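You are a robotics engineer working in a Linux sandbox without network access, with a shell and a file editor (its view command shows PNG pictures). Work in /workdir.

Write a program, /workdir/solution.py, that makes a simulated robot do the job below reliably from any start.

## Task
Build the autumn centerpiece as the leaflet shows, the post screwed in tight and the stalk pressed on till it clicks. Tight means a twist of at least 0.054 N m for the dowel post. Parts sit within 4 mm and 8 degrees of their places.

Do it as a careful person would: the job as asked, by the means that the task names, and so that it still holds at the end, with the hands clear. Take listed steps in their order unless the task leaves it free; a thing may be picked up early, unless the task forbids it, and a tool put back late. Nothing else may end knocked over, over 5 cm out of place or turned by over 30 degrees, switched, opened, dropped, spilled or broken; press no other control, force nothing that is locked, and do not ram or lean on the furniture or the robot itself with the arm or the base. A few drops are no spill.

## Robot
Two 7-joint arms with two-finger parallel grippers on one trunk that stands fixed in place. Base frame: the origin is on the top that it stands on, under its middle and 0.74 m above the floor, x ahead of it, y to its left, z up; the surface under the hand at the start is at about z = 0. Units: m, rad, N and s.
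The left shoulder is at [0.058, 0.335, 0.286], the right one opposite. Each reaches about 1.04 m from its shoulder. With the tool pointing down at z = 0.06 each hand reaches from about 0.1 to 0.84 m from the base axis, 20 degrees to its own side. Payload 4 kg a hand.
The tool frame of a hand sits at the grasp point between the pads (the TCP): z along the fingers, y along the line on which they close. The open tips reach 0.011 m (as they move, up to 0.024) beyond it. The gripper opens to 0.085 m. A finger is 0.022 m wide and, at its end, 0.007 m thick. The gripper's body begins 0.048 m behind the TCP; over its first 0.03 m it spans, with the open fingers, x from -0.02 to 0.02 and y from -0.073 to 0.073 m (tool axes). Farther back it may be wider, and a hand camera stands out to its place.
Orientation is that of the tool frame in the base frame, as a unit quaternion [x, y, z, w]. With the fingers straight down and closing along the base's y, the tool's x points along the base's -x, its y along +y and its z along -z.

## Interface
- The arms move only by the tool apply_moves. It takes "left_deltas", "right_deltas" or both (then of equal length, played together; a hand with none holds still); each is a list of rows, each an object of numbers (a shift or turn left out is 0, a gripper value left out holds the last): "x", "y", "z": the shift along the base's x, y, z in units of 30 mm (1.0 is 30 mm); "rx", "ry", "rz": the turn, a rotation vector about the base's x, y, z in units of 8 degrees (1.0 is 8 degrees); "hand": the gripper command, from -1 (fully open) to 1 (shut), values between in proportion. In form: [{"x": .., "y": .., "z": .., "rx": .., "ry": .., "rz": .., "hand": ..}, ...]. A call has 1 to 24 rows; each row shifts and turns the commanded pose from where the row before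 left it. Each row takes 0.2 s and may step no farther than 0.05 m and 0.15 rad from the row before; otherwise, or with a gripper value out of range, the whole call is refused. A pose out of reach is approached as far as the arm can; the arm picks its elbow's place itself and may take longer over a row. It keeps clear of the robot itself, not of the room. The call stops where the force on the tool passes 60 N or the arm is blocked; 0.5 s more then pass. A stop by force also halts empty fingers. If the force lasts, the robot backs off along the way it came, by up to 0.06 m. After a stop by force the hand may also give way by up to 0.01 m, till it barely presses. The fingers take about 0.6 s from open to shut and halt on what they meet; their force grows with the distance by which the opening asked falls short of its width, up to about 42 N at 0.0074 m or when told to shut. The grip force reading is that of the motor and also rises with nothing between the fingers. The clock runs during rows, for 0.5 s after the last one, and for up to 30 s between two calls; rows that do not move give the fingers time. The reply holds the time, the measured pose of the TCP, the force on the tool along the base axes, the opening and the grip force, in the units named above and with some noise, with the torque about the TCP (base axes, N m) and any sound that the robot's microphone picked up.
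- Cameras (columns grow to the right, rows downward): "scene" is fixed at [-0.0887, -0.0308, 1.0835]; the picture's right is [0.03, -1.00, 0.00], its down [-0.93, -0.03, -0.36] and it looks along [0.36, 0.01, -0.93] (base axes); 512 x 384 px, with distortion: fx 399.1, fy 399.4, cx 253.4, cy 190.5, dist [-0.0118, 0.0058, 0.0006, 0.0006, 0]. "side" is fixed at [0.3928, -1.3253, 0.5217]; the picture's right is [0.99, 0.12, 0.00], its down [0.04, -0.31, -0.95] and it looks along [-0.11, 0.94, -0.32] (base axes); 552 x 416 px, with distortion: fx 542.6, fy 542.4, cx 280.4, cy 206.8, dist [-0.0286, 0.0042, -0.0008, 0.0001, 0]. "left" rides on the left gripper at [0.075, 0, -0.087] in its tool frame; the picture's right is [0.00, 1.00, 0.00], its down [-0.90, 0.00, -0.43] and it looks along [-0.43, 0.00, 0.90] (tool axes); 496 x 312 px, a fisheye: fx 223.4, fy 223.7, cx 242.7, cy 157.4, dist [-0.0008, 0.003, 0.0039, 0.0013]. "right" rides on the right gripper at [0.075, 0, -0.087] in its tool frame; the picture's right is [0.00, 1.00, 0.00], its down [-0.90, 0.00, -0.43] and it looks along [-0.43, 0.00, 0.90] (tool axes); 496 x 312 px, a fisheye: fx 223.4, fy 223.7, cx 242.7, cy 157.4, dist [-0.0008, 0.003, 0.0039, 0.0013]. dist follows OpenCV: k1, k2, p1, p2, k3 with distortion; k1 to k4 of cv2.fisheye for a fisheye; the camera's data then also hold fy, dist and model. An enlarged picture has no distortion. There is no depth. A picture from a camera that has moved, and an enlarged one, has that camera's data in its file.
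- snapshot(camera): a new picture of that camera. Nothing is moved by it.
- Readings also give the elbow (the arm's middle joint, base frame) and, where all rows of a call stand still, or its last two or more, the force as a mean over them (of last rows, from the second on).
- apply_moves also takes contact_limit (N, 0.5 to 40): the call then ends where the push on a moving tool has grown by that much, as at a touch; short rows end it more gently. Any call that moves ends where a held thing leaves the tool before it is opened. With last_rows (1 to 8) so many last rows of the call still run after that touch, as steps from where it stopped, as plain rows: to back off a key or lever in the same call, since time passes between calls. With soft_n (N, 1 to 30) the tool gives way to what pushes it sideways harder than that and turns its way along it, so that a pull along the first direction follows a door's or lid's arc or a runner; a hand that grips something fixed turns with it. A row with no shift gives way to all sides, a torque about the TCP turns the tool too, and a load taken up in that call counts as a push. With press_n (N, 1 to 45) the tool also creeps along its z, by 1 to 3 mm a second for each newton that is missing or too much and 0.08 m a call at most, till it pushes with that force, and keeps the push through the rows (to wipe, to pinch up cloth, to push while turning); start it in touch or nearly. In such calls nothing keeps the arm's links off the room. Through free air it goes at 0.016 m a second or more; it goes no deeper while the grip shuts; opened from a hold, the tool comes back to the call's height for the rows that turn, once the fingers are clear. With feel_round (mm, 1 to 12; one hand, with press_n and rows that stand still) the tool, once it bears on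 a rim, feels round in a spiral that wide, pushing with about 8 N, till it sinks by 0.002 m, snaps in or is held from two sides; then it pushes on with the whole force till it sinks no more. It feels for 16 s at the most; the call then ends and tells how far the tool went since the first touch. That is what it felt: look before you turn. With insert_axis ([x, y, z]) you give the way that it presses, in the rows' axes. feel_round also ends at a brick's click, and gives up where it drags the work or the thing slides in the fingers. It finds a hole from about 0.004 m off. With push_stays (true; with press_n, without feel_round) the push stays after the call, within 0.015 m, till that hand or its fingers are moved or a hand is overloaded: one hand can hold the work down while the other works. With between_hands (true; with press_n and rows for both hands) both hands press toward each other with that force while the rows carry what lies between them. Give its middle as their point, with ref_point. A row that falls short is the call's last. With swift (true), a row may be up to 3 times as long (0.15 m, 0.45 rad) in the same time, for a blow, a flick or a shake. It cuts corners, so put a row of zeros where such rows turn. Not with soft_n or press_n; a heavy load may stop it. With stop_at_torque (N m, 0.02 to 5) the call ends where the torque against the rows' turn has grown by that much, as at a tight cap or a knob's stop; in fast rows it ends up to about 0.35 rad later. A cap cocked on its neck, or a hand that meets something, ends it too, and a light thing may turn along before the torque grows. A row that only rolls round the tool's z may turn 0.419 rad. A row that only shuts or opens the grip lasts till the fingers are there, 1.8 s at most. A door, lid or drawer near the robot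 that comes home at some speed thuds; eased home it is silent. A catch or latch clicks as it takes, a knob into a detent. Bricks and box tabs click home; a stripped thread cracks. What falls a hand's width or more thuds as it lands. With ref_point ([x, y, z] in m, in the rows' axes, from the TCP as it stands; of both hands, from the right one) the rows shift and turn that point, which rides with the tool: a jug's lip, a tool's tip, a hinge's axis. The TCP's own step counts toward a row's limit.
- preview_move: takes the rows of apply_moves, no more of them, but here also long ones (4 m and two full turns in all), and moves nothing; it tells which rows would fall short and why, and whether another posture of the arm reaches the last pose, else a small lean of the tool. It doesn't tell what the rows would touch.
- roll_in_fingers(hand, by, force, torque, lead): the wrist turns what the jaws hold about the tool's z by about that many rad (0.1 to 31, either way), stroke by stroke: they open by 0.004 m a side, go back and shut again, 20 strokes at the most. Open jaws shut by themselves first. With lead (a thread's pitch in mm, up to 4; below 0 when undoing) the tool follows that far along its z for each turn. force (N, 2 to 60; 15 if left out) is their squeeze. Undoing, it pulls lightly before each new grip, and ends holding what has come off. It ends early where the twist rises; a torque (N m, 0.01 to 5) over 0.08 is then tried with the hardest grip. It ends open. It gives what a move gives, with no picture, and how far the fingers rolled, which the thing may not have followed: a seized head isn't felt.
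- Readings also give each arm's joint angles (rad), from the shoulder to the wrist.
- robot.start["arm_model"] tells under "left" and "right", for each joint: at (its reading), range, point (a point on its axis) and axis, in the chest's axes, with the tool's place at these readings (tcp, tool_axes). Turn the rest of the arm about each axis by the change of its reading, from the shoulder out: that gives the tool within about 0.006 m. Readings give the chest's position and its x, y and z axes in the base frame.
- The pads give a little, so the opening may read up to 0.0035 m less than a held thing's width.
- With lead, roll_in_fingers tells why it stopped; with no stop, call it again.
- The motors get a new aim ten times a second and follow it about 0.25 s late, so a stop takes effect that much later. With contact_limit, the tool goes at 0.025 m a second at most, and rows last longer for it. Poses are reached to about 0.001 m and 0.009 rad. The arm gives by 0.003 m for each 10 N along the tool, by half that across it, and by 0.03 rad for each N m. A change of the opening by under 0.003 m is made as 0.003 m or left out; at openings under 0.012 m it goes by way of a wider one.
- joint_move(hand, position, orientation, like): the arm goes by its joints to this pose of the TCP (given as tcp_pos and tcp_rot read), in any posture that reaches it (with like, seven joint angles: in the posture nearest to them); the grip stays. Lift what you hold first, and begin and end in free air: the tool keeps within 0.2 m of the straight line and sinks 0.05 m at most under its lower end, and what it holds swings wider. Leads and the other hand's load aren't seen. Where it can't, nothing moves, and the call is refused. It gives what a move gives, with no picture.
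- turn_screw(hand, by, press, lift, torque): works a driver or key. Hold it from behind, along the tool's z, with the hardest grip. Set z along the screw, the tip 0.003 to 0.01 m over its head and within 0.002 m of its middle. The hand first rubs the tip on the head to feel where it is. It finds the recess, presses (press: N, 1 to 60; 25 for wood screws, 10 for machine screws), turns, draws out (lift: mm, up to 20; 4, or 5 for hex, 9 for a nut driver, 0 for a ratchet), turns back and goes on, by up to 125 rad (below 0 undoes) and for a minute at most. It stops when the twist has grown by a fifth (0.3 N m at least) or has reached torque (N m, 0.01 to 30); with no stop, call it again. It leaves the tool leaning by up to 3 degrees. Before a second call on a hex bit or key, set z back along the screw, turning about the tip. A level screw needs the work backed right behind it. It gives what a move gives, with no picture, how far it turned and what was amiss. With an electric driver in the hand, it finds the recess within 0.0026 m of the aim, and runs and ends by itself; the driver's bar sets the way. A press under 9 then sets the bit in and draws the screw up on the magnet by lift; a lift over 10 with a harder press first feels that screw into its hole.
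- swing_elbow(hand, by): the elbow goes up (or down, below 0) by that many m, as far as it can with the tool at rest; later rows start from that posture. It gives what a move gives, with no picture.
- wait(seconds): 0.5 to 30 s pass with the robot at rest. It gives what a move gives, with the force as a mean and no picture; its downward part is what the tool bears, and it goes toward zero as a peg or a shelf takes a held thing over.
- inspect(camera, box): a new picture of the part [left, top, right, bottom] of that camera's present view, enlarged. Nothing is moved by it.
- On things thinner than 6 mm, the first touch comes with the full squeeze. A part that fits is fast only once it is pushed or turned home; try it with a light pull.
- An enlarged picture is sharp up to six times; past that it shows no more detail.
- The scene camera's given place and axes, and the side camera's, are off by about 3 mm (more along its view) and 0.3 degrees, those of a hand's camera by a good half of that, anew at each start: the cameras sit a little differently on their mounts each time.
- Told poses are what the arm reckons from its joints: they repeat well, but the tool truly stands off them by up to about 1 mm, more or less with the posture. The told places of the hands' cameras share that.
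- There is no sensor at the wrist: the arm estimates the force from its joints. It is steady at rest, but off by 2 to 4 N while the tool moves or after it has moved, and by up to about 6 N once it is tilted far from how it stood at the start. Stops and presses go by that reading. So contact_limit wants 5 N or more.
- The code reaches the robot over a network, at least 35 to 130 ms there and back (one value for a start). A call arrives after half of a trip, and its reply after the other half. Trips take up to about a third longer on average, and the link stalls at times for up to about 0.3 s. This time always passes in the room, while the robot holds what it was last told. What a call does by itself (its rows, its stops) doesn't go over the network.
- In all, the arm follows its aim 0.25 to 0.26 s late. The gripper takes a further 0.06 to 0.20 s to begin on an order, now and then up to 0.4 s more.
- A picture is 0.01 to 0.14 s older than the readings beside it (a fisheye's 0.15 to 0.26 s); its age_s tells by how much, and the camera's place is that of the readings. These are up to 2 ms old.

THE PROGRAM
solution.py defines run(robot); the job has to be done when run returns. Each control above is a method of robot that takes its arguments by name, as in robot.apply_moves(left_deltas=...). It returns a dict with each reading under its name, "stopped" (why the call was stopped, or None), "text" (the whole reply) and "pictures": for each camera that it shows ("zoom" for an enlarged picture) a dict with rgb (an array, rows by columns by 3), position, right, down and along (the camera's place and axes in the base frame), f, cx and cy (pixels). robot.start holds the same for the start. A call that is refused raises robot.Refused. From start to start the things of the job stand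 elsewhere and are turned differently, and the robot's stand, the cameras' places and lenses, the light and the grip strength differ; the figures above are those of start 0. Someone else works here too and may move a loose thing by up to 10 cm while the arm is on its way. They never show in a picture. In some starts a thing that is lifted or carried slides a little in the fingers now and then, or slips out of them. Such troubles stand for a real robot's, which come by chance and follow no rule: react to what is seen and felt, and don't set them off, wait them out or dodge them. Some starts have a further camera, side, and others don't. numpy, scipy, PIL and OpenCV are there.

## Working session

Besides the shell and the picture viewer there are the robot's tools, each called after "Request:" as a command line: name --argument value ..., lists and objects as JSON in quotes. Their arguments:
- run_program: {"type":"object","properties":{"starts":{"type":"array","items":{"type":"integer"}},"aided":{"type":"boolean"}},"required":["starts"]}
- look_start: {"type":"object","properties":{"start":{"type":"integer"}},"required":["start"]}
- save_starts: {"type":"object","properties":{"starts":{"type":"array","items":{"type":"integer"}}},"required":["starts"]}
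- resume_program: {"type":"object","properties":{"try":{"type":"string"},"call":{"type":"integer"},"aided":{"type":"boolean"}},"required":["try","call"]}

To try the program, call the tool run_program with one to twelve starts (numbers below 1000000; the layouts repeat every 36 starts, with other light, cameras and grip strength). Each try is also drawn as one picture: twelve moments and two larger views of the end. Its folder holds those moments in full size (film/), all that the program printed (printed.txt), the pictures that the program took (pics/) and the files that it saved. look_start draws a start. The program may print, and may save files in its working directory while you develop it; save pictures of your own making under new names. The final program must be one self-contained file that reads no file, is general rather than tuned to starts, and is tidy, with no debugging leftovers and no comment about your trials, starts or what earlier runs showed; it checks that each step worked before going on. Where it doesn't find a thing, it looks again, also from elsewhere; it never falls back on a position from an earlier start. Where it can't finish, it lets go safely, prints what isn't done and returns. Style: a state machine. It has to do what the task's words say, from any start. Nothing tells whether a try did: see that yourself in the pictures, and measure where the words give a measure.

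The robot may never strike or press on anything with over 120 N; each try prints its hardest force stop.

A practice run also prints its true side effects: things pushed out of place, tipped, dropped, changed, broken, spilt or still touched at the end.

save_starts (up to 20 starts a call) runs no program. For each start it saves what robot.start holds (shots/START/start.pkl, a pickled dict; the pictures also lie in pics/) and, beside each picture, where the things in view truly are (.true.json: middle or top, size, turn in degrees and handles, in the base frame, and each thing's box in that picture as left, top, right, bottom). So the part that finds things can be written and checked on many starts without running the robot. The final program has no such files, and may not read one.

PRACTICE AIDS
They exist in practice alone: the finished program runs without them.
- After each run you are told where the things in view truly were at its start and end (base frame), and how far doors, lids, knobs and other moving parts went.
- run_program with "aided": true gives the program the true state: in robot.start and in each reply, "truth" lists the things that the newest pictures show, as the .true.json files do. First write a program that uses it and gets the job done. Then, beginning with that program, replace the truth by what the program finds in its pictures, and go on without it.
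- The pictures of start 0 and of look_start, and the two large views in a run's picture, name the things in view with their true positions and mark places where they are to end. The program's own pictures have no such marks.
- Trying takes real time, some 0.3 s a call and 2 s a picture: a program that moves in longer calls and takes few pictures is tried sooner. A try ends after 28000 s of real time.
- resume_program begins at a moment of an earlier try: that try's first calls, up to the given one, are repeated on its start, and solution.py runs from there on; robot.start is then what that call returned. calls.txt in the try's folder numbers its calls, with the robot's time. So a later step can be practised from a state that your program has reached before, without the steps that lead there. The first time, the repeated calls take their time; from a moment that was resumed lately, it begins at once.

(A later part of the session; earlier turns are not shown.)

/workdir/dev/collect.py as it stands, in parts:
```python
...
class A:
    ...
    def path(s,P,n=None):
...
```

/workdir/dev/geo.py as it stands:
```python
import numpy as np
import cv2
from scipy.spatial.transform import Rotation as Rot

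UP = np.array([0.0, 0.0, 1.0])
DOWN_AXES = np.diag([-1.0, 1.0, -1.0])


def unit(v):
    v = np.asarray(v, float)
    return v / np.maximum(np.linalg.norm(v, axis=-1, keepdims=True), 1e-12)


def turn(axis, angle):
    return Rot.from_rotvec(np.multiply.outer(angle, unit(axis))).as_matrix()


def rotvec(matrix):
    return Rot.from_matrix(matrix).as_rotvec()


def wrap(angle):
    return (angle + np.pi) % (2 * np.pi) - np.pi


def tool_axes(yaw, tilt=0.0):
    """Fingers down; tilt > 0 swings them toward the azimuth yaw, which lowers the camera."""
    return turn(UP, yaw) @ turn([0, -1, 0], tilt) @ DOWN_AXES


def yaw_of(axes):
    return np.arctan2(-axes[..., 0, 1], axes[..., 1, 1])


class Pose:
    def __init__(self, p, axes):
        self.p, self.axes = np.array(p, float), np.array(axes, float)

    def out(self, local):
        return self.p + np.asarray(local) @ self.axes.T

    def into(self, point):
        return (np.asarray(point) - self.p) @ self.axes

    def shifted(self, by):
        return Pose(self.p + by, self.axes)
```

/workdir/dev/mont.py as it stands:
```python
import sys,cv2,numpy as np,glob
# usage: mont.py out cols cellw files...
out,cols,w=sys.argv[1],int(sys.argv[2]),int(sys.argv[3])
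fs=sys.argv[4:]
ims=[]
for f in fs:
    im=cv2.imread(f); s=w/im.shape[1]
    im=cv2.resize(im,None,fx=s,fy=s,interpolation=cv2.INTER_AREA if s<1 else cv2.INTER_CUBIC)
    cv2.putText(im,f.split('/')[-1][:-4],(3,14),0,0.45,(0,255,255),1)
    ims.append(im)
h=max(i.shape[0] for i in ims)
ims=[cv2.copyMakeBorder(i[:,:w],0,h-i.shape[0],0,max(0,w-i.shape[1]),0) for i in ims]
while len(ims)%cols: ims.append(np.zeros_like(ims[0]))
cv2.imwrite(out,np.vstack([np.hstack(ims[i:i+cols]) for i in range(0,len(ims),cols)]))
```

Request:
run_program --starts '[0,5,7,12,18,20]' --aided true

```text
start 0: the program ran to its end; ended at 12 s after 19 calls; force stops 0; side effects: none; picture: runs/008_start0/film.png
truly, at the start (base frame, m): centerpiece plank middle [0.257, -0.006, 0.016], turned 28.0 degrees; large wooden leaf middle [0.345, 0.241, 0.021], turned -90.0 degrees; orange wooden pumpkin middle [0.107, 0.228, 0.021], turned 102.0 degrees; small wooden leaf middle [0.347, -0.271, 0.021], turned -90.0 degrees; lilac wooden pumpkin middle [0.107, -0.205, 0.018], turned -77.0 degrees; cream wooden pumpkin middle [0.505, 0.321, 0.017], turned -126.0 degrees; candle holder middle [0.252, 0.28, 0.025], turned -90.0 degrees; dinner candle middle [0.445, 0.352, 0.063], turned -90.0 degrees; pegged pine cone middle [0.39, 0.341, 0.044], turned 11.0 degrees; candle holder middle [0.33, -0.48, 0.017], turned -176.0 degrees; dinner candle middle [0.445, -0.38, 0.063], turned -90.0 degrees; pegged pine cone middle [0.472, -0.302, 0.044], turned 93.0 degrees; red silk dahlia middle [0.255, 0.352, 0.04], turned -90.0 degrees; yellow silk dahlia middle [0.237, -0.344, 0.04], turned 77.0 degrees; pink silk dahlia middle [0.098, -0.474, 0.031], turned 90.0 degrees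; dowel post middle [0.445, 0.28, 0.078], turned -90.0 degrees
truly, at the end (base frame, m): centerpiece plank middle [0.257, -0.006, 0.016], turned 28.0 degrees; large wooden leaf middle [0.345, 0.241, 0.021], turned -90.0 degrees; orange wooden pumpkin middle [0.107, 0.228, 0.021], turned 102.0 degrees; small wooden leaf middle [0.347, -0.271, 0.021], turned -90.0 degrees; lilac wooden pumpkin middle [0.107, -0.205, 0.018], turned -77.0 degrees; cream wooden pumpkin middle [0.505, 0.321, 0.017], turned -126.0 degrees; candle holder middle [0.252, 0.28, 0.025], turned -90.0 degrees; dinner candle middle [0.445, 0.352, 0.063], turned -90.0 degrees; pegged pine cone middle [0.39, 0.341, 0.044], turned 11.0 degrees; candle holder middle [0.33, -0.48, 0.017], turned -176.0 degrees; dinner candle middle [0.445, -0.38, 0.063], turned -90.0 degrees; pegged pine cone middle [0.472, -0.302, 0.044], turned 93.0 degrees; red silk dahlia middle [0.255, 0.352, 0.04], turned -90.0 degrees; yellow silk dahlia middle [0.237, -0.344, 0.04], turned 77.0 degrees; pink silk dahlia middle [0.098, -0.474, 0.031], turned 90.0 degrees; dowel post middle [0.445, 0.28, 0.078], turned -90.0 degrees

start 5: the program ran to its end; ended at 11 s after 19 calls; force stops 0; side effects: none; picture: runs/008_start5/film.png
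truly, at the start (base frame, m): centerpiece plank middle [0.275, -0.075, 0.016], turned -90.0 degrees; large wooden leaf middle [0.345, 0.191, 0.021], turned -90.0 degrees; orange wooden pumpkin middle [0.119, 0.135, 0.021], turned 85.0 degrees; small wooden leaf middle [0.347, -0.321, 0.021], turned -90.0 degrees; lilac wooden pumpkin middle [0.149, -0.262, 0.018], turned 141.0 degrees; cream wooden pumpkin middle [0.431, 0.183, 0.023], turned 85.0 degrees; candle holder middle [0.247, 0.108, 0.02], turned 174.0 degrees; dinner candle middle [0.445, 0.302, 0.063], turned -90.0 degrees; pegged pine cone middle [0.347, 0.302, 0.044], turned -90.0 degrees; candle holder middle [0.521, -0.401, 0.017], turned -88.0 degrees; dinner candle middle [0.445, -0.43, 0.063], turned -90.0 degrees; pegged pine cone middle [0.26, -0.279, 0.044], turned -19.0 degrees; red silk dahlia middle [0.255, 0.302, 0.04], turned -90.0 degrees; yellow silk dahlia middle [0.18, -0.37, 0.031], turned -112.0 degrees; pink silk dahlia middle [0.134, -0.465, 0.031], turned -16.0 degrees; dowel post middle [0.445, 0.23, 0.078], turned -90.0 degrees
truly, at the end (base frame, m): centerpiece plank middle [0.275, -0.075, 0.016], turned -90.0 degrees; large wooden leaf middle [0.345, 0.191, 0.021], turned -90.0 degrees; orange wooden pumpkin middle [0.119, 0.135, 0.021], turned 85.0 degrees; small wooden leaf middle [0.347, -0.321, 0.021], turned -90.0 degrees; lilac wooden pumpkin middle [0.149, -0.262, 0.018], turned 141.0 degrees; cream wooden pumpkin middle [0.431, 0.183, 0.023], turned 85.0 degrees; candle holder middle [0.247, 0.108, 0.02], turned 174.0 degrees; dinner candle middle [0.445, 0.302, 0.063], turned -90.0 degrees; pegged pine cone middle [0.347, 0.302, 0.044], turned -90.0 degrees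; candle holder middle [0.521, -0.401, 0.017], turned -88.0 degrees; dinner candle middle [0.445, -0.43, 0.063], turned -90.0 degrees; pegged pine cone middle [0.26, -0.279, 0.044], turned -19.0 degrees; red silk dahlia middle [0.255, 0.302, 0.04], turned -90.0 degrees; yellow silk dahlia middle [0.18, -0.37, 0.031], turned -112.0 degrees; pink silk dahlia middle [0.134, -0.465, 0.031], turned -16.0 degrees; dowel post middle [0.445, 0.23, 0.078], turned -90.0 degrees

start 7: the program ran to its end; ended at 17 s after 20 calls; force stops 0; side effects: none; picture: runs/008_start7/film.png
truly, at the start (base frame, m): centerpiece plank middle [0.295, 0.125, 0.016], turned -154.0 degrees; large wooden leaf middle [0.345, 0.391, 0.021], turned -90.0 degrees; orange wooden pumpkin middle [0.258, 0.36, 0.03], turned -90.0 degrees; small wooden leaf middle [0.347, -0.121, 0.021], turned -90.0 degrees; lilac wooden pumpkin middle [0.105, -0.093, 0.018], turned -44.0 degrees; cream wooden pumpkin middle [0.45, 0.306, 0.017], turned 27.0 degrees; candle holder middle [0.171, 0.371, 0.016], turned -170.0 degrees; dinner candle middle [0.445, 0.502, 0.063], turned -90.0 degrees; pegged pine cone middle [0.347, 0.502, 0.044], turned -90.0 degrees; candle holder middle [0.377, -0.28, 0.025], turned -17.0 degrees; dinner candle middle [0.445, -0.23, 0.063], turned -90.0 degrees; pegged pine cone middle [0.424, -0.101, 0.044], turned -25.0 degrees; red silk dahlia middle [0.26, 0.452, 0.04], turned -21.0 degrees; yellow silk dahlia middle [0.112, -0.239, 0.031], turned 16.0 degrees; pink silk dahlia middle [0.211, -0.322, 0.031], turned 100.0 degrees; dowel post middle [0.445, 0.43, 0.078], turned -90.0 degrees
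truly, at the end (base frame, m): centerpiece plank middle [0.295, 0.125, 0.016], turned -154.0 degrees; large wooden leaf middle [0.345, 0.391, 0.021], turned -90.0 degrees; orange wooden pumpkin middle [0.258, 0.36, 0.03], turned -90.0 degrees; small wooden leaf middle [0.347, -0.121, 0.021], turned -90.0 degrees; lilac wooden pumpkin middle [0.105, -0.093, 0.018], turned -44.0 degrees; cream wooden pumpkin middle [0.45, 0.306, 0.017], turned 27.0 degrees; candle holder middle [0.171, 0.371, 0.016], turned -170.0 degrees; dinner candle middle [0.445, 0.502, 0.063], turned -90.0 degrees; pegged pine cone middle [0.347, 0.502, 0.044], turned -90.0 degrees; candle holder middle [0.377, -0.28, 0.025], turned -17.0 degrees; dinner candle middle [0.445, -0.23, 0.063], turned -90.0 degrees; pegged pine cone middle [0.424, -0.101, 0.044], turned -25.0 degrees; red silk dahlia middle [0.26, 0.452, 0.04], turned -21.0 degrees; yellow silk dahlia middle [0.112, -0.239, 0.031], turned 16.0 degrees; pink silk dahlia middle [0.211, -0.322, 0.031], turned 100.0 degrees; dowel post middle [0.445, 0.43, 0.078], turned -90.0 degrees

start 12: the program ran to its end; ended at 12 s after 19 calls; force stops 0; side effects: none; picture: runs/008_start12/film.png
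truly, at the start (base frame, m): centerpiece plank middle [0.25, -0.111, 0.016], turned 160.0 degrees; large wooden leaf middle [0.295, 0.141, 0.021], turned -90.0 degrees; orange wooden pumpkin middle [0.075, 0.073, 0.021], turned 175.0 degrees; small wooden leaf middle [0.297, -0.371, 0.021], turned -90.0 degrees; lilac wooden pumpkin middle [0.165, -0.326, 0.027], turned 57.0 degrees; cream wooden pumpkin middle [0.371, 0.079, 0.023], turned -14.0 degrees; candle holder middle [0.201, 0.145, 0.025], turned 145.0 degrees; dinner candle middle [0.395, 0.252, 0.063], turned -90.0 degrees; pegged pine cone middle [0.34, 0.278, 0.044], turned -143.0 degrees; candle holder middle [0.277, -0.513, 0.025], turned -176.0 degrees; dinner candle middle [0.395, -0.48, 0.063], turned -90.0 degrees; pegged pine cone middle [0.603, -0.408, 0.021], turned 85.0 degrees; red silk dahlia middle [0.096, 0.158, 0.031], turned 55.0 degrees; yellow silk dahlia middle [0.069, -0.427, 0.031], turned 72.0 degrees; pink silk dahlia middle [0.162, -0.506, 0.04], turned -21.0 degrees; dowel post middle [0.395, 0.18, 0.078], turned -90.0 degrees
truly, at the end (base frame, m): centerpiece plank middle [0.25, -0.111, 0.016], turned 160.0 degrees; large wooden leaf middle [0.295, 0.141, 0.021], turned -90.0 degrees; orange wooden pumpkin middle [0.075, 0.073, 0.021], turned 175.0 degrees; small wooden leaf middle [0.297, -0.371, 0.021], turned -90.0 degrees; lilac wooden pumpkin middle [0.165, -0.326, 0.027], turned 57.0 degrees; cream wooden pumpkin middle [0.371, 0.079, 0.023], turned -14.0 degrees; candle holder middle [0.201, 0.145, 0.025], turned 145.0 degrees; dinner candle middle [0.395, 0.252, 0.063], turned -90.0 degrees; pegged pine cone middle [0.34, 0.278, 0.044], turned -143.0 degrees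; candle holder middle [0.277, -0.513, 0.025], turned -176.0 degrees; dinner candle middle [0.395, -0.48, 0.063], turned -90.0 degrees; pegged pine cone middle [0.603, -0.408, 0.021], turned 85.0 degrees; red silk dahlia middle [0.096, 0.158, 0.031], turned 55.0 degrees; yellow silk dahlia middle [0.069, -0.427, 0.031], turned 72.0 degrees; pink silk dahlia middle [0.162, -0.506, 0.04], turned -21.0 degrees; dowel post middle [0.395, 0.18, 0.078], turned -90.0 degrees

start 18: the program ran to its end; ended at 15 s after 20 calls; force stops 0; side effects: none; picture: runs/008_start18/film.png
truly, at the start (base frame, m): centerpiece plank middle [0.308, -0.213, 0.016], turned 145.0 degrees; large wooden leaf middle [0.345, 0.091, 0.021], turned -90.0 degrees; orange wooden pumpkin middle [0.258, 0.06, 0.03], turned -90.0 degrees; small wooden leaf middle [0.347, -0.421, 0.021], turned -90.0 degrees; lilac wooden pumpkin middle [0.102, -0.44, 0.018], turned -89.0 degrees; cream wooden pumpkin middle [0.455, 0.075, 0.023], turned 53.0 degrees; candle holder middle [0.252, 0.13, 0.025], turned -90.0 degrees; dinner candle middle [0.445, 0.202, 0.063], turned -90.0 degrees; pegged pine cone middle [0.307, 0.211, 0.044], turned -98.0 degrees; candle holder middle [0.308, -0.544, 0.025], turned 60.0 degrees; dinner candle middle [0.445, -0.53, 0.063], turned -90.0 degrees; pegged pine cone middle [0.442, -0.581, 0.044], turned -69.0 degrees; red silk dahlia middle [0.116, 0.032, 0.031], turned 25.0 degrees; yellow silk dahlia middle [0.035, -0.489, 0.031], turned 31.0 degrees; pink silk dahlia middle [0.131, -0.63, 0.031], turned 31.0 degrees; dowel post middle [0.445, 0.13, 0.078], turned -90.0 degrees
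truly, at the end (base frame, m): centerpiece plank middle [0.308, -0.213, 0.016], turned 145.0 degrees; large wooden leaf middle [0.345, 0.091, 0.021], turned -90.0 degrees; orange wooden pumpkin middle [0.258, 0.06, 0.03], turned -90.0 degrees; small wooden leaf middle [0.347, -0.421, 0.021], turned -90.0 degrees; lilac wooden pumpkin middle [0.102, -0.44, 0.018], turned -89.0 degrees; cream wooden pumpkin middle [0.455, 0.075, 0.023], turned 53.0 degrees; candle holder middle [0.252, 0.13, 0.025], turned -90.0 degrees; dinner candle middle [0.445, 0.202, 0.063], turned -90.0 degrees; pegged pine cone middle [0.307, 0.211, 0.044], turned -98.0 degrees; candle holder middle [0.308, -0.544, 0.025], turned 60.0 degrees; dinner candle middle [0.445, -0.53, 0.063], turned -90.0 degrees; pegged pine cone middle [0.442, -0.581, 0.044], turned -69.0 degrees; red silk dahlia middle [0.116, 0.032, 0.031], turned 25.0 degrees; yellow silk dahlia middle [0.035, -0.489, 0.031], turned 31.0 degrees; pink silk dahlia middle [0.131, -0.63, 0.031], turned 31.0 degrees; dowel post middle [0.445, 0.13, 0.078], turned -90.0 degrees

start 20: the program ran to its end; ended at 15 s after 20 calls; force stops 0; side effects: none; picture: runs/008_start20/film.png
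truly, at the start (base frame, m): centerpiece plank middle [0.272, -0.187, 0.016], turned -88.0 degrees; large wooden leaf middle [0.345, 0.091, 0.021], turned -90.0 degrees; orange wooden pumpkin middle [0.13, 0.017, 0.021], turned 155.0 degrees; small wooden leaf middle [0.347, -0.421, 0.021], turned -90.0 degrees; lilac wooden pumpkin middle [0.077, -0.428, 0.018], turned -101.0 degrees; cream wooden pumpkin middle [0.409, 0.072, 0.023], turned -2.0 degrees; candle holder middle [0.252, 0.13, 0.025], turned -90.0 degrees; dinner candle middle [0.445, 0.202, 0.063], turned -90.0 degrees; pegged pine cone middle [0.265, 0.032, 0.044], turned -109.0 degrees; candle holder middle [0.352, -0.534, 0.025], turned 117.0 degrees; dinner candle middle [0.445, -0.53, 0.063], turned -90.0 degrees; pegged pine cone middle [0.499, -0.513, 0.035], turned 173.0 degrees; red silk dahlia middle [0.155, 0.107, 0.031], turned -97.0 degrees; yellow silk dahlia middle [0.082, -0.542, 0.031], turned 37.0 degrees; pink silk dahlia middle [0.229, -0.569, 0.04], turned 44.0 degrees; dowel post middle [0.445, 0.13, 0.078], turned -90.0 degrees
truly, at the end (base frame, m): centerpiece plank middle [0.272, -0.187, 0.016], turned -88.0 degrees; large wooden leaf middle [0.345, 0.091, 0.021], turned -90.0 degrees; orange wooden pumpkin middle [0.13, 0.017, 0.021], turned 155.0 degrees; small wooden leaf middle [0.347, -0.421, 0.021], turned -90.0 degrees; lilac wooden pumpkin middle [0.077, -0.428, 0.018], turned -101.0 degrees; cream wooden pumpkin middle [0.409, 0.072, 0.023], turned -2.0 degrees; candle holder middle [0.252, 0.13, 0.025], turned -90.0 degrees; dinner candle middle [0.445, 0.202, 0.063], turned -90.0 degrees; pegged pine cone middle [0.265, 0.032, 0.044], turned -109.0 degrees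; candle holder middle [0.352, -0.534, 0.025], turned 117.0 degrees; dinner candle middle [0.445, -0.53, 0.063], turned -90.0 degrees; pegged pine cone middle [0.499, -0.513, 0.035], turned 173.0 degrees; red silk dahlia middle [0.155, 0.107, 0.031], turned -97.0 degrees; yellow silk dahlia middle [0.082, -0.542, 0.031], turned 37.0 degrees; pink silk dahlia middle [0.229, -0.569, 0.04], turned 44.0 degrees; dowel post middle [0.445, 0.13, 0.078], turned -90.0 degrees
```

```bash
cd /workdir; cat runs/008*/log.txt | cut -c1-130 | head -24; python3 dev/mont.py m.png 4 496 $(ls runs/008_start0/pics/*zoom.png)
```

```text
0 left 3.0 [ 0.     -0.0008  0.0001] [-1.236  0.122 -0.515  1.546 -0.058  1.593  2.29 ] None
0 right 3.0 [-0.0001 -0.0001  0.0007] [-0.187 -0.087 -0.56   1.726 -0.194  1.433  1.218] None
1 left 5.5 [ 0.     -0.0002 -0.0005] [-1.063 -0.18  -0.714  1.773 -0.264  1.564  1.939] None
1 right 5.5 [-0.0007  0.0003  0.0005] [-0.482 -0.098 -0.056  1.751 -0.15   1.553  2.005] None
2 left 11.1 [-0.0004 -0.0005 -0.0002] [-1.087 -0.14  -1.466  1.658 -0.286  1.447  1.216] None
2 right 11.1 [-0.0004 -0.0001  0.0006] [-0.824  0.257  0.161  1.361 -0.131  1.66   2.552] None
0 left 3.8 [ 0.0569 -0.0698  0.0027] [-0.126  0.077  0.504  1.587 -0.223  1.56   2.309] stopped in row 16 (left hand): the arm was
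0 right 3.8 [ 0.0033 -0.0039 -0.0011] [ 1.634 -0.211  0.984  1.759  0.052  1.41   0.944] stopped in row 16 (left hand): the arm wa
1 left 6.2 [ 0.0562 -0.0705  0.0014] [ 0.215 -0.065  0.161  1.731 -0.204  1.405  1.641] None
1 right 6.2 [ 0.0032 -0.0037 -0.0019] [ 1.365 -0.578  1.045  1.768  0.351  1.627  1.248] None
2 left 12.0 [ 0.0569 -0.0697  0.0014] [ 0.539  0.126 -0.133  1.534 -0.119  1.302  1.018] None
2 right 12.0 [ 0.004  -0.0036 -0.0016] [ 1.393 -0.789  1.374  1.374  0.654  1.876  1.738] None
0 left 7.0 [ 0.0922 -0.1183 -0.014 ] [-0.075  0.148  0.314  1.545 -0.155  1.545  2.297] stopped in row 6 (left hand): the arm was 
0 right 7.0 [ 0.0331 -0.0314 -0.0085] [ 0.663 -0.093  0.244  1.77  -0.035  1.342  0.429] stopped in row 6 (left hand): the arm was
1 left 9.1 [ 0.0913 -0.1186 -0.0148] [ 0.278  0.108  0.065  1.59  -0.168  1.436  1.702] None
1 right 9.1 [ 0.0324 -0.0319 -0.0092] [ 0.332 -0.115  0.7    1.77  -0.051  1.415  1.215] None
2 left 14.5 [ 0.0914 -0.1182 -0.0146] [ 0.674  0.339 -0.021  1.293 -0.131  1.431  1.211] None
2 right 14.5 [ 0.0324 -0.0319 -0.0098] [-0.3    0.386  0.993  1.358 -0.433  1.634  2.098] None
0 left 7.0 [ 0.0857 -0.1204 -0.0202] [-0.384  0.147 -0.042  1.564 -0.117  1.525  2.238] stopped in row 6 (left hand): the arm was 
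0 right 7.0 [ 0.0395 -0.0307 -0.0133] [ 0.508 -0.068  0.11   1.765 -0.049  1.328  0.459] stopped in row 6 (left hand): the arm was
1 left 9.4 [ 0.0857 -0.1207 -0.0204] [-0.021  0.115 -0.265  1.611 -0.147  1.414  1.656] None
1 right 9.4 [ 0.0395 -0.0313 -0.0138] [ 0.154 -0.08   0.548  1.766 -0.082  1.4    1.25 ] None
2 left 14.7 [ 0.0856 -0.1198 -0.0202] [ 0.426  0.36  -0.396  1.314 -0.009  1.396  1.086] None
2 right 14.7 [ 0.0394 -0.0314 -0.0136] [-0.387  0.358  0.819  1.356 -0.377  1.593  2.028] None
```

View /workdir/m.png

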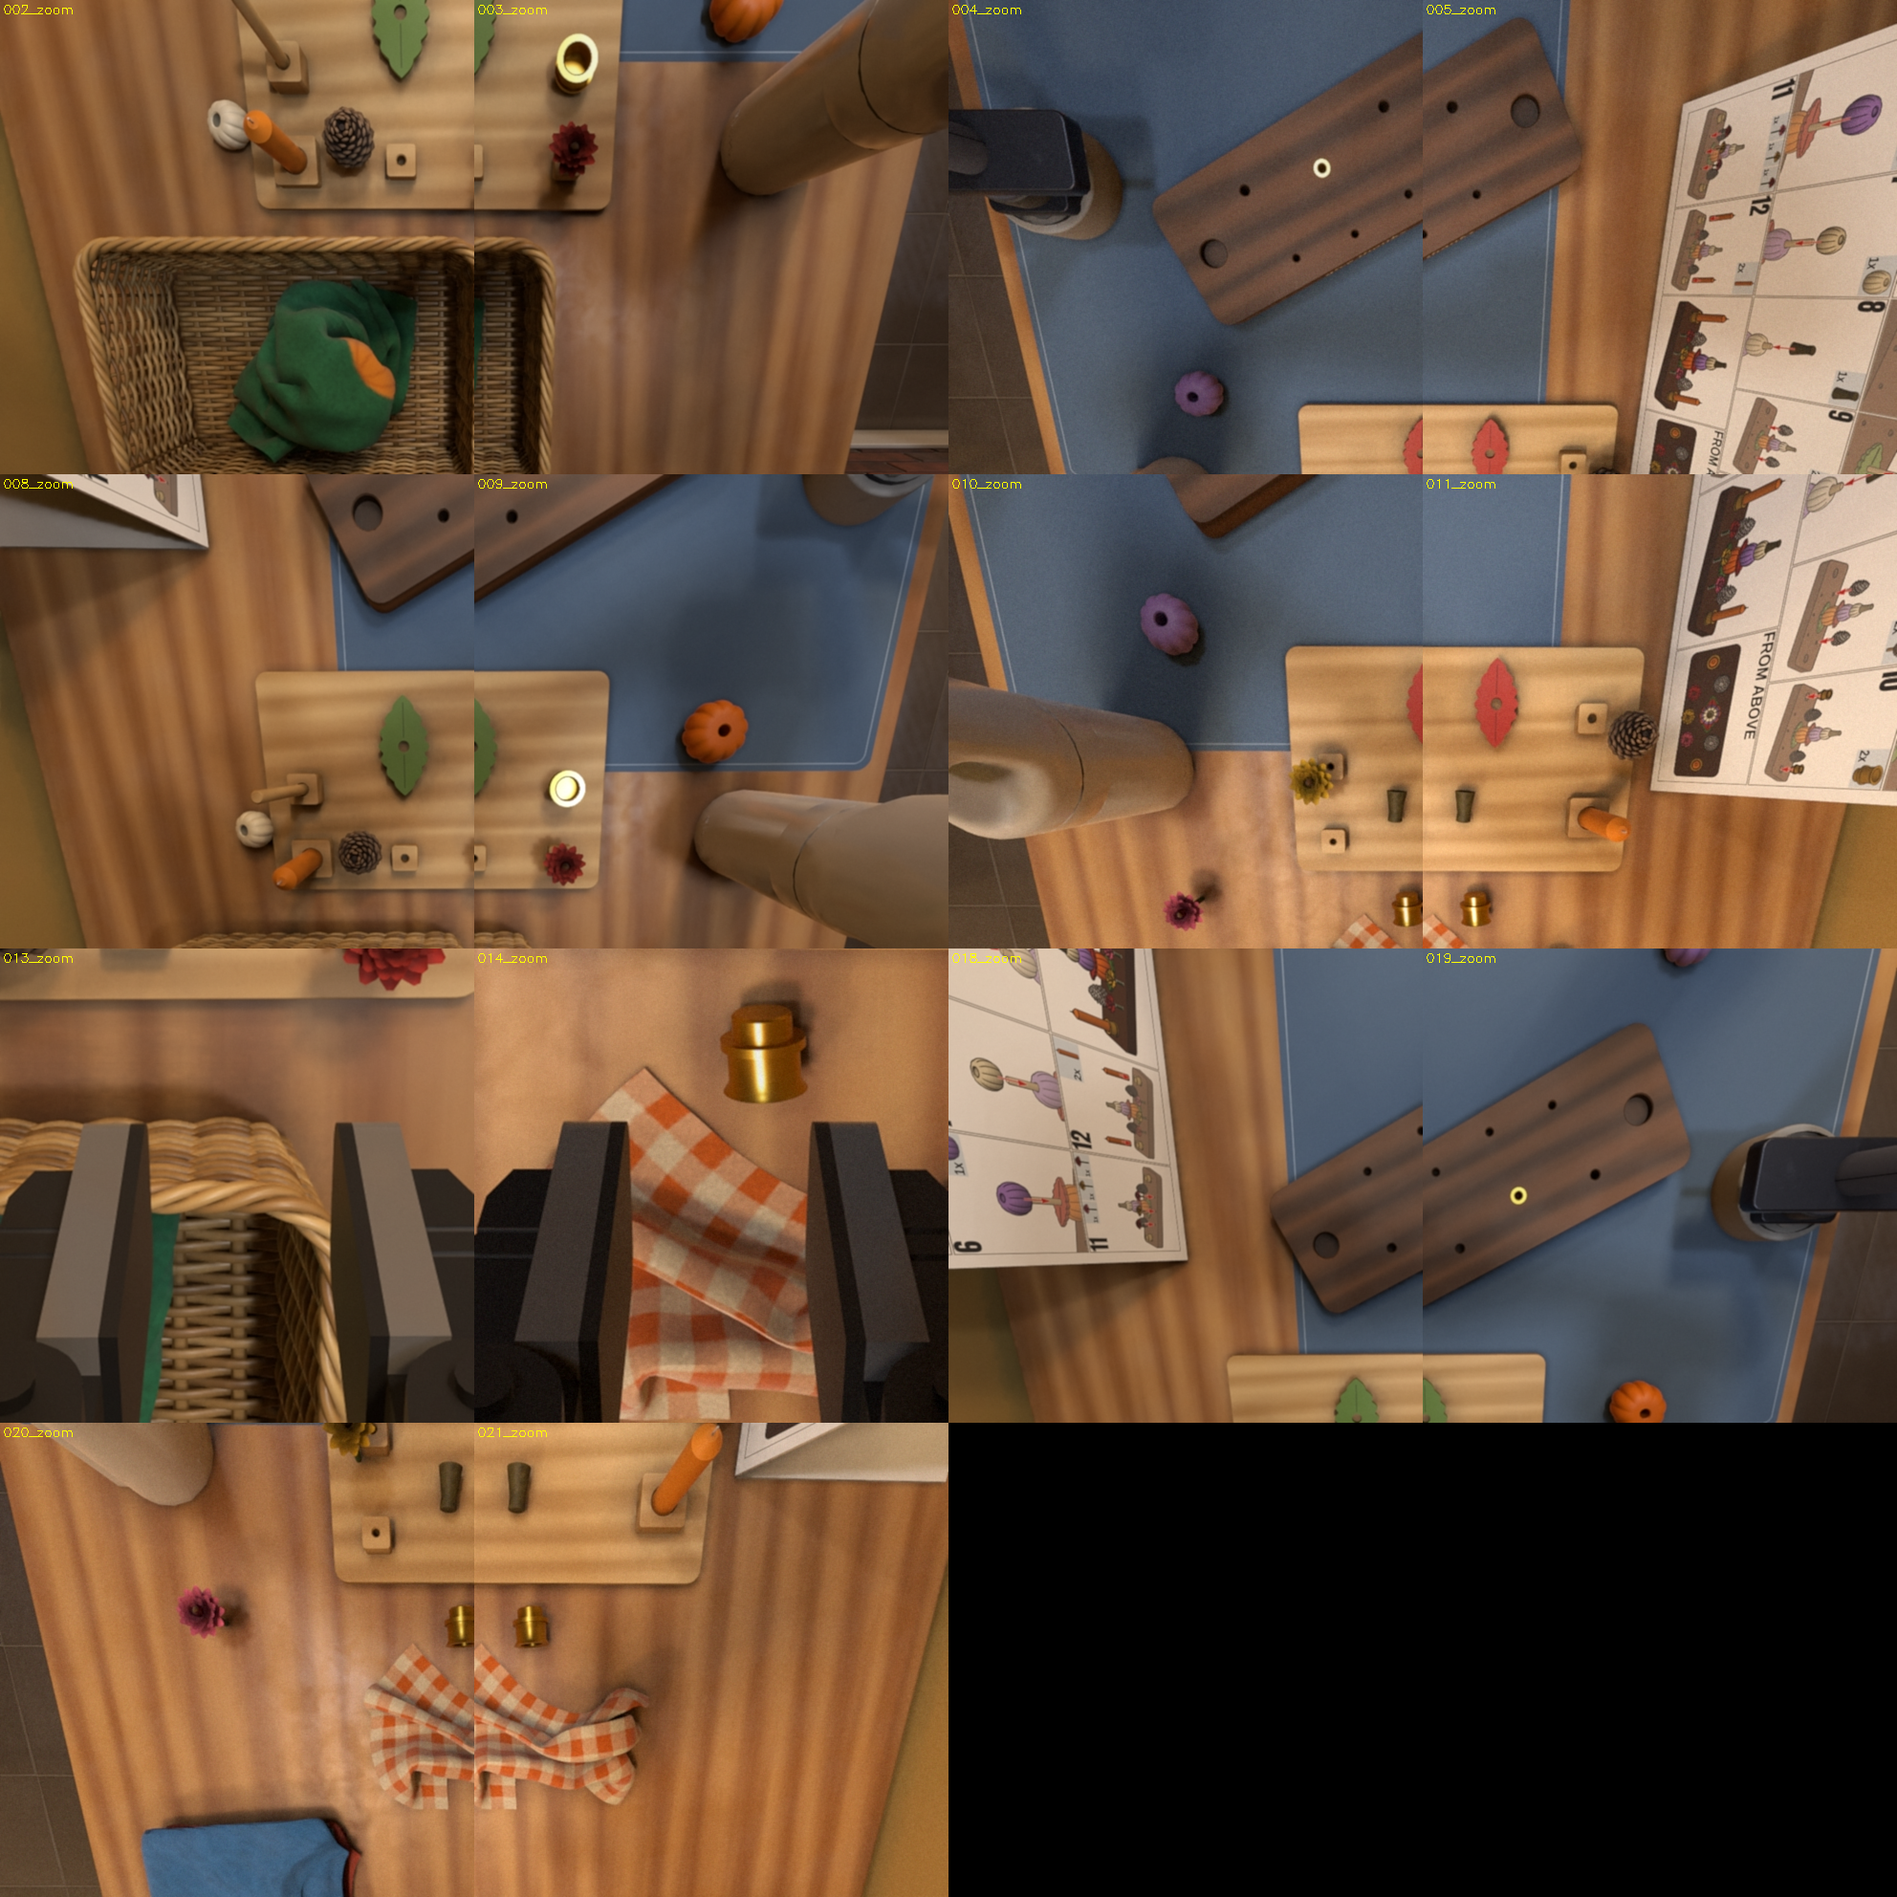

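```bash
cd /workdir; for d in runs/008*; do echo $d; grep -h '0 left' $d/log.txt | cut -c1-400; grep -h '0 right' $d/log.txt | cut -c1-95; s=${d#*start}; python3 -c "
import pickle;d=pickle.load(open('shots/$s/start.pkl','rb'));print(d['left_joint angles'],d['right_joint angles'])"; done; cat runs/008_start18/calls.txt | head -3;  python3 dev/mont.py m.png 3 512 runs/008_start18/film/0[0-5]*.png
```

```text
runs/008_start0
0 left 3.0 [ 0.     -0.0008  0.0001] [-1.236  0.122 -0.515  1.546 -0.058  1.593  2.29 ] None
0 right 3.0 [-0.0001 -0.0001  0.0007] [-0.187 -0.087 -0.56   1.726 -0.194  1.433  1.218] None
[-0.325, 0.532, -0.934, 1.478, 0.431, 1.351, 2.503] [-0.141, 0.323, -0.778, 1.508, 0.229, 1.403, 2.492]
runs/008_start12
0 left 3.8 [ 0.0569 -0.0698  0.0027] [-0.126  0.077  0.504  1.587 -0.223  1.56   2.309] stopped in row 16 (left hand): the arm was blocked (hand on something outside); the commanded pose is now the measured one
0 right 3.8 [ 0.0033 -0.0039 -0.0011] [ 1.634 -0.211  0.984  1.759  0.052  1.41   0.944] stoppe
[0.773, 0.374, -0.019, 1.543, 0.007, 1.225, 2.347] [1.894, -0.695, 1.255, 1.756, 0.654, 1.625, 2.457]
runs/008_start18
0 left 7.0 [ 0.0922 -0.1183 -0.014 ] [-0.075  0.148  0.314  1.545 -0.155  1.545  2.297] stopped in row 6 (left hand): the arm was blocked (hand on something outside); the commanded pose is now the measured one
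0 right 7.0 [ 0.0331 -0.0314 -0.0085] [ 0.663 -0.093  0.244  1.77  -0.035  1.342  0.429] stoppe
[0.728, 0.394, -0.126, 1.471, 0.051, 1.278, 2.285] [0.353, 0.237, 0.86, 1.658, -0.185, 1.33, -2.602]
runs/008_start20
0 left 7.0 [ 0.0857 -0.1204 -0.0202] [-0.384  0.147 -0.042  1.564 -0.117  1.525  2.238] stopped in row 6 (left hand): the arm was blocked (hand on something outside); the commanded pose is now the measured one
0 right 7.0 [ 0.0395 -0.0307 -0.0133] [ 0.508 -0.068  0.11   1.765 -0.049  1.328  0.459] stoppe
[0.463, 0.415, -0.463, 1.562, 0.194, 1.21, 2.182] [0.187, 0.374, 0.798, 1.593, -0.276, 1.292, -2.489]
runs/008_start5
0 left 3.2 [ 0.0043 -0.0099 -0.0018] [-0.773  0.079 -0.063  1.578 -0.066  1.576  2.306] None
0 right 3.2 [-0.0003  0.0003 -0.0007] [-0.887 -0.18  -1.091  1.719 -0.312  1.477  1.393] None
[0.082, 0.403, -0.59, 1.576, 0.234, 1.234, 2.429] [-0.656, 0.597, -1.379, 1.492, 0.585, 1.527, 2.431]
runs/008_start7
0 left 8.0 [ 0.0003 -0.      0.0004] [-0.604  0.089  0.208  1.566 -0.129  1.599  2.386] None
0 right 8.0 [ 0.0004 -0.0001 -0.0001] [ 0.658 -0.091  0.19   1.744 -0.124  1.417  1.119] None
[0.002, 0.602, 0.752, 1.314, -0.405, 1.379, -2.403] [0.799, 0.33, 0.017, 1.351, -0.005, 1.459, 2.363]
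1 5.4 s apply_moves
2 7.0 s apply_moves
3 7.0 s inspect
```

View /workdir/m.png

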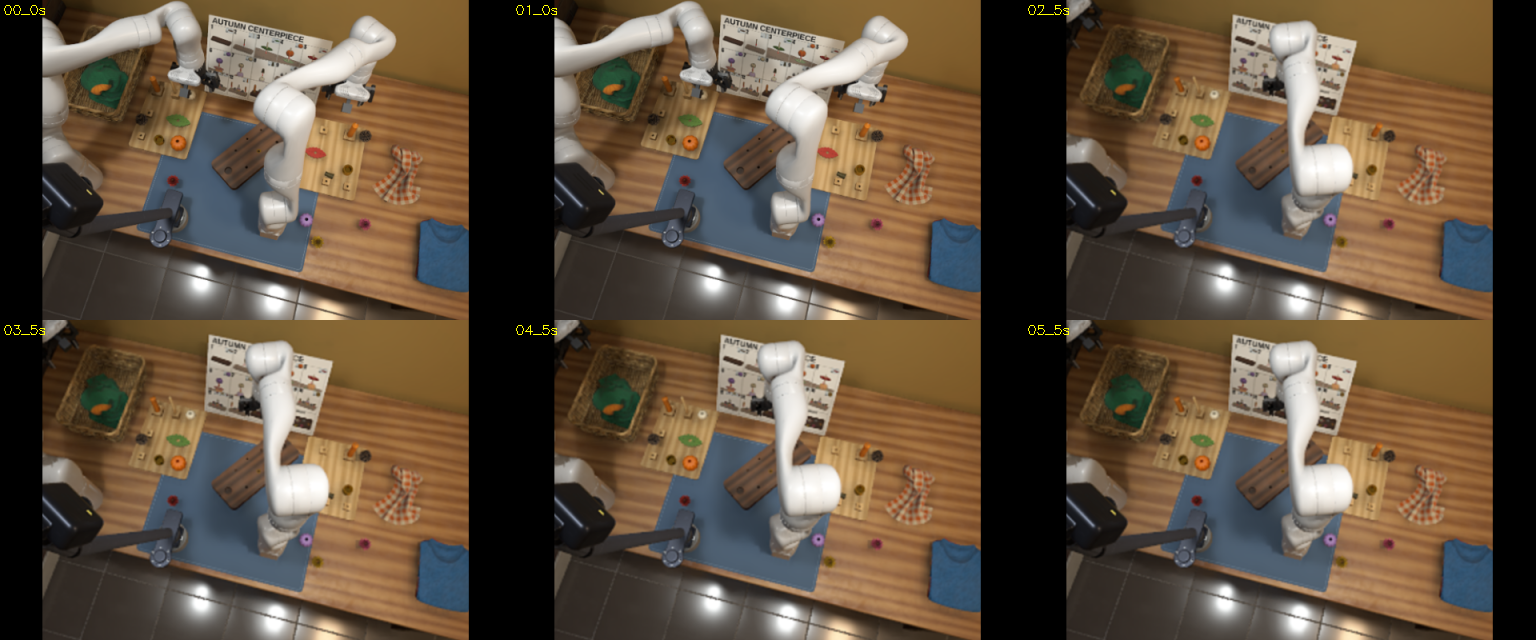

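```bash
cd /workdir; python3 dev/mont.py m.png 3 552 shots/{0,18,12,7,3,9}/pics/000_side.png; python3 - <<'E'
import json
for s in (0,18,12,7,3,9):
    print(s,json.load(open(f'/workdir/shots/{s}/pics/000_side.json')))
E
```

```text
0 {'position': [0.3928, -1.3253, 0.5217], 'right': [0.9932, 0.1168, 0.0], 'down': [0.0369, -0.3139, -0.9487], 'along': [-0.1108, 0.9423, -0.316], 'f': 542.6, 'cx': 280.4, 'cy': 206.8, 'fy': 542.4, 'dist': [-0.0286, 0.0042, -0.0008, 0.0001, 0], 'model': 'radial', 'age_s': 0.041}
18 {'position': [0.0433, -1.0943, 0.551], 'right': [0.977, -0.2132, 0.0], 'down': [-0.1057, -0.4841, -0.8686], 'along': [0.1852, 0.8486, -0.4955], 'f': 472.6, 'cx': 280.4, 'cy': 206.8, 'fy': 472.4, 'dist': [-0.0286, 0.0042, -0.0008, 0.0001, 0], 'model': 'radial', 'age_s': 0.125}
12 {'position': [0.1643, -1.0421, 0.341], 'right': [0.9859, -0.1671, 0.0], 'down': [-0.0415, -0.245, -0.9686], 'along': [0.1619, 0.955, -0.2485], 'f': 455.5, 'cx': 280.4, 'cy': 206.8, 'fy': 455.3, 'dist': [-0.0286, 0.0042, -0.0008, 0.0001, 0], 'model': 'radial', 'age_s': 0.083}
7 {'position': [-0.1169, 0.56, 0.949], 'right': [-0.7162, -0.6979, 0.0], 'down': [-0.5717, 0.5867, -0.5735], 'along': [0.4003, -0.4108, -0.8192], 'f': 418.3, 'cx': 280.4, 'cy': 206.8, 'fy': 418.1, 'dist': [-0.0286, 0.0042, -0.0008, 0.0001, 0], 'model': 'radial', 'age_s': 0.089}
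3 {'position': [-0.263, -1.6117, 0.6183], 'right': [0.9441, -0.3296, 0.0], 'down': [-0.0949, -0.2719, -0.9576], 'along': [0.3157, 0.9041, -0.288], 'f': 542.6, 'cx': 280.4, 'cy': 206.8, 'fy': 542.4, 'dist': [-0.0286, 0.0042, -0.0008, 0.0001, 0], 'model': 'radial', 'age_s': 0.026}
9 {'position': [0.0801, -1.0569, 0.5364], 'right': [0.9519, -0.3065, 0.0], 'down': [-0.1426, -0.4429, -0.8852], 'along': [0.2713, 0.8426, -0.4653], 'f': 460.6, 'cx': 280.4, 'cy': 206.8, 'fy': 460.4, 'dist': [-0.0286, 0.0042, -0.0008, 0.0001, 0], 'model': 'radial', 'age_s': 0.138}
```

View /workdir/m.png

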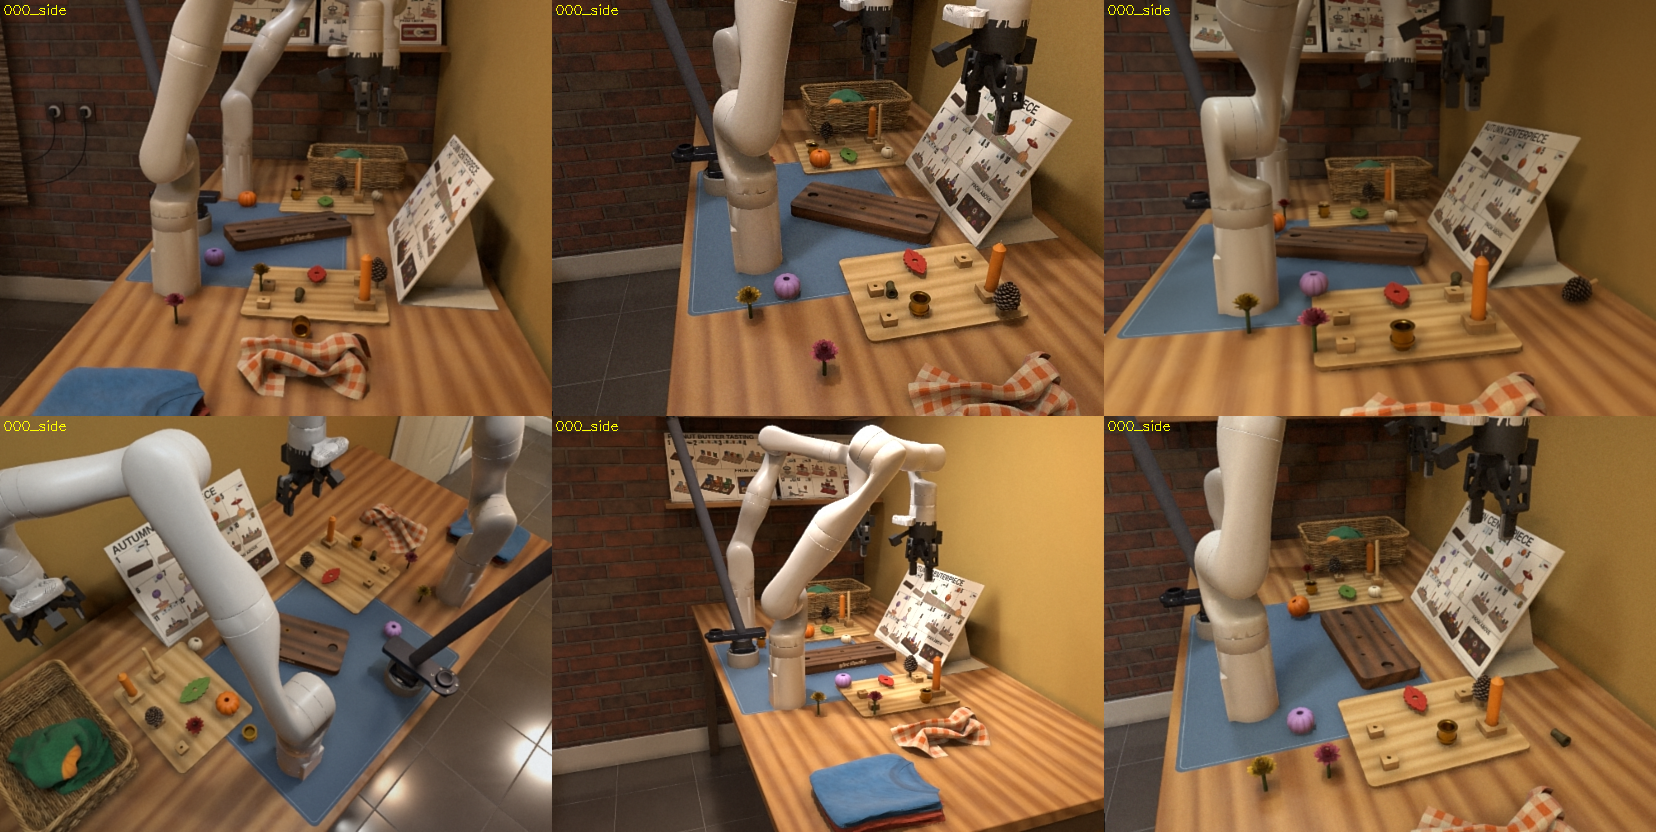

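```bash
cd /workdir; cat > dev/data.py <<'E'
import pickle,numpy as np,cv2,glob
from geo import *
def load(run):
    out=pickle.load(open(f'{run}/views.pkl','rb'))
    for o in out: o['pic']['rgb']=cv2.imdecode(o['png'],1)
    return out
def proj(pic,X):
    c=(np.asarray(X)-pic['position'])@np.array([pic['right'],pic['down'],pic['along']]).T
    return np.stack([pic['f']*c[...,0]/c[...,2]+pic['cx'],pic['f']*c[...,1]/c[...,2]+pic['cy']],-1)
def ray(pic,u):
    u=np.asarray(u,float); return unit(((u[...,0]-pic['cx'])/pic['f'])[...,None]*pic['right']+((u[...,1]-pic['cy'])/pic['f'])[...,None]*pic['down']+pic['along'])
def onz(pic,u,z):
    d=ray(pic,u); return pic['position']+d*((z-pic['position'][2])/d[...,2])[...,None]
def tri(obs):
    A=np.zeros((3,3));b=np.zeros(3)
    for pic,u in obs:
        d=ray(pic,u); P=np.eye(3)-np.outer(d,d); A+=P; b+=P@pic['position']
    return np.linalg.solve(A,b)
def plane_view(pic,o,a,b,ua,ub):
    X=np.asarray(o)+ua[None,:,None]*np.asarray(a)+ub[:,None,None]*np.asarray(b)
    u=proj(pic,X).astype('f4')
    return cv2.remap(pic['rgb'],u[...,0],u[...,1],cv2.INTER_CUBIC)
def grid(im,ua,ub,step):
    im=im.copy()
    for g in np.arange(np.ceil(ua.min()*1000/step)*step,ua.max()*1000,step):
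        x=int(np.argmin(abs(ua*1000-g))); im[::4,x]=(0,255,255); cv2.putText(im,'%d'%g,(x,10),0,0.33,(0,255,255))
    for g in np.arange(np.ceil(ub.min()*1000/step)*step,ub.max()*1000,step):
        y=int(np.argmin(abs(ub*1000-g))); im[y,::4]=(0,255,255); cv2.putText(im,'%d'%g,(0,y),0,0.33,(0,255,255))
    return im
def save(name,im): cv2.imwrite(name,im[...,::-1])
def tile(ims,cols):
    h=max(i.shape[0] for i in ims); w=max(i.shape[1] for i in ims)
    ims=[cv2.copyMakeBorder(i,0,h-i.shape[0],0,w-i.shape[1],0) for i in ims]
    while len(ims)%cols: ims.append(np.zeros_like(ims[0]))
    return np.vstack([np.hstack(ims[i:i+cols]) for i in range(0,len(ims),cols)])
E
cat > /tmp/a.py <<'E'
import sys; sys.path.insert(0,'/workdir/dev')
from data import *
V=[o['pic'] for o in load('runs/008_start0')]
k=496/483
def P(i,x,y): return (V[i],np.array([x-483*(i%4),y-483*(i//4)])*k)
print('left tray corners',[np.round(onz(*P(*a),0.009),3) for a in ((4,260,683),(5,622,683),(5,609,906),(4,283,906))])
print('right tray',[np.round(onz(*P(*a),0.009),3) for a in ((6,1308,658),(7,1676,660),(7,1650,887),(6,1322,887))])
print('mat',[np.round(onz(*P(*a),0),3) for a in ((4,337,600),(5,884,785),(6,1100,765),(7,1595,560))])
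print('leaflet corners',np.round(tri([P(4,212,557),P(10,1209,1283)]),3),np.round(tri([P(7,1682,805),P(13,750,1502)]),3), 'edge dir', np.round(onz(*P(7,1682,805),0),3))
print('basket rim',[np.round(onz(*P(*a),z),3) for z in (0.08,0.12) for a in ((0,78,245),(1,563,250),(4,400,952))])
print('table edge',np.round(onz(*P(0,40,300),0),3),np.round(onz(*P(1,900,330),0),3))
print('mast foot',[np.round(onz(*P(11,*a),0),3) for a in ((1743,1220),(1810,1264),(1810,1170))],[np.round(onz(*P(11,*a),.09),3) for a in ((1785,1160),(1785,1232))])
print('arm base',[np.round(onz(*P(6,*a),0),3) for a in ((1216,778),(1170,733),(1170,822))])
print('blocks',[np.round(onz(*P(*a),.025),3) for a in ((0,394,147),(0,423,178),(0,281,145),(0,323,187),(0,275,48),(0,306,80))])
E
python3 /tmp/a.py
cat > solution.py <<'E'
import sys,pickle
sys.path.insert(0,'/workdir/dev')
from data import *
def run(robot):
    out=[]; sc=robot.start['pictures']['side']
    T=robot.start['truth']
    for t in T:
        if 'plank' in t['name']: continue
        u=proj(sc,t['centre']); w,h=(46,35) if t['size'][2]<0.1 else (60,46)
        u=np.clip(u,[w,h],[552-w,416-h])
        pic=robot.inspect(camera='side',box=[int(u[0]-w),int(u[1]-h),int(u[0]+w),int(u[1]+h)])['pictures']['zoom']
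        out.append(dict(tag=t,pic={k:v for k,v in pic.items() if k!='rgb'},png=cv2.imencode('.png',pic['rgb'])[1]))
    pickle.dump(out,open('views.pkl','wb'))
E
```

```text
left tray corners [array([0.487, 0.172, 0.009]), array([0.21 , 0.172, 0.009]), array([0.209, 0.391, 0.009]), array([0.488, 0.392, 0.009])]
right tray [array([ 0.211, -0.22 ,  0.009]), array([ 0.49 , -0.22 ,  0.009]), array([ 0.49 , -0.438,  0.009]), array([ 0.212, -0.439,  0.009])]
mat [array([0.411, 0.102, 0.   ]), array([-0.068,  0.264,  0.   ]), array([-0.007, -0.315,  0.   ]), array([ 0.411, -0.138,  0.   ])]
leaflet corners [0.519 0.07  0.005] [ 0.515 -0.353  0.006] edge dir [ 0.517 -0.353  0.   ]
basket rim [array([0.614, 0.429, 0.08 ]), array([0.272, 0.432, 0.08 ]), array([0.355, 0.417, 0.08 ]), array([0.583, 0.434, 0.12 ]), array([0.276, 0.436, 0.12 ]), array([0.35 , 0.401, 0.12 ])]
table edge [0.727 0.474 0.   ] [-0.092  0.502  0.   ]
mast foot [array([0.049, 0.009, 0.   ]), array([-0.027,  0.051, -0.   ]), array([-0.008, -0.036, -0.   ])] [array([ 0.074, -0.027,  0.09 ]), array([0.063, 0.026, 0.09 ])]
arm base [array([ 0.109, -0.327, -0.   ]), array([ 0.068, -0.284, -0.   ]), array([ 0.055, -0.371,  0.   ])]
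blocks [array([0.358, 0.342, 0.025]), array([0.332, 0.367, 0.025]), array([0.458, 0.341, 0.025]), array([0.423, 0.374, 0.025]), array([0.455, 0.269, 0.025]), array([0.431, 0.292, 0.025])]
```

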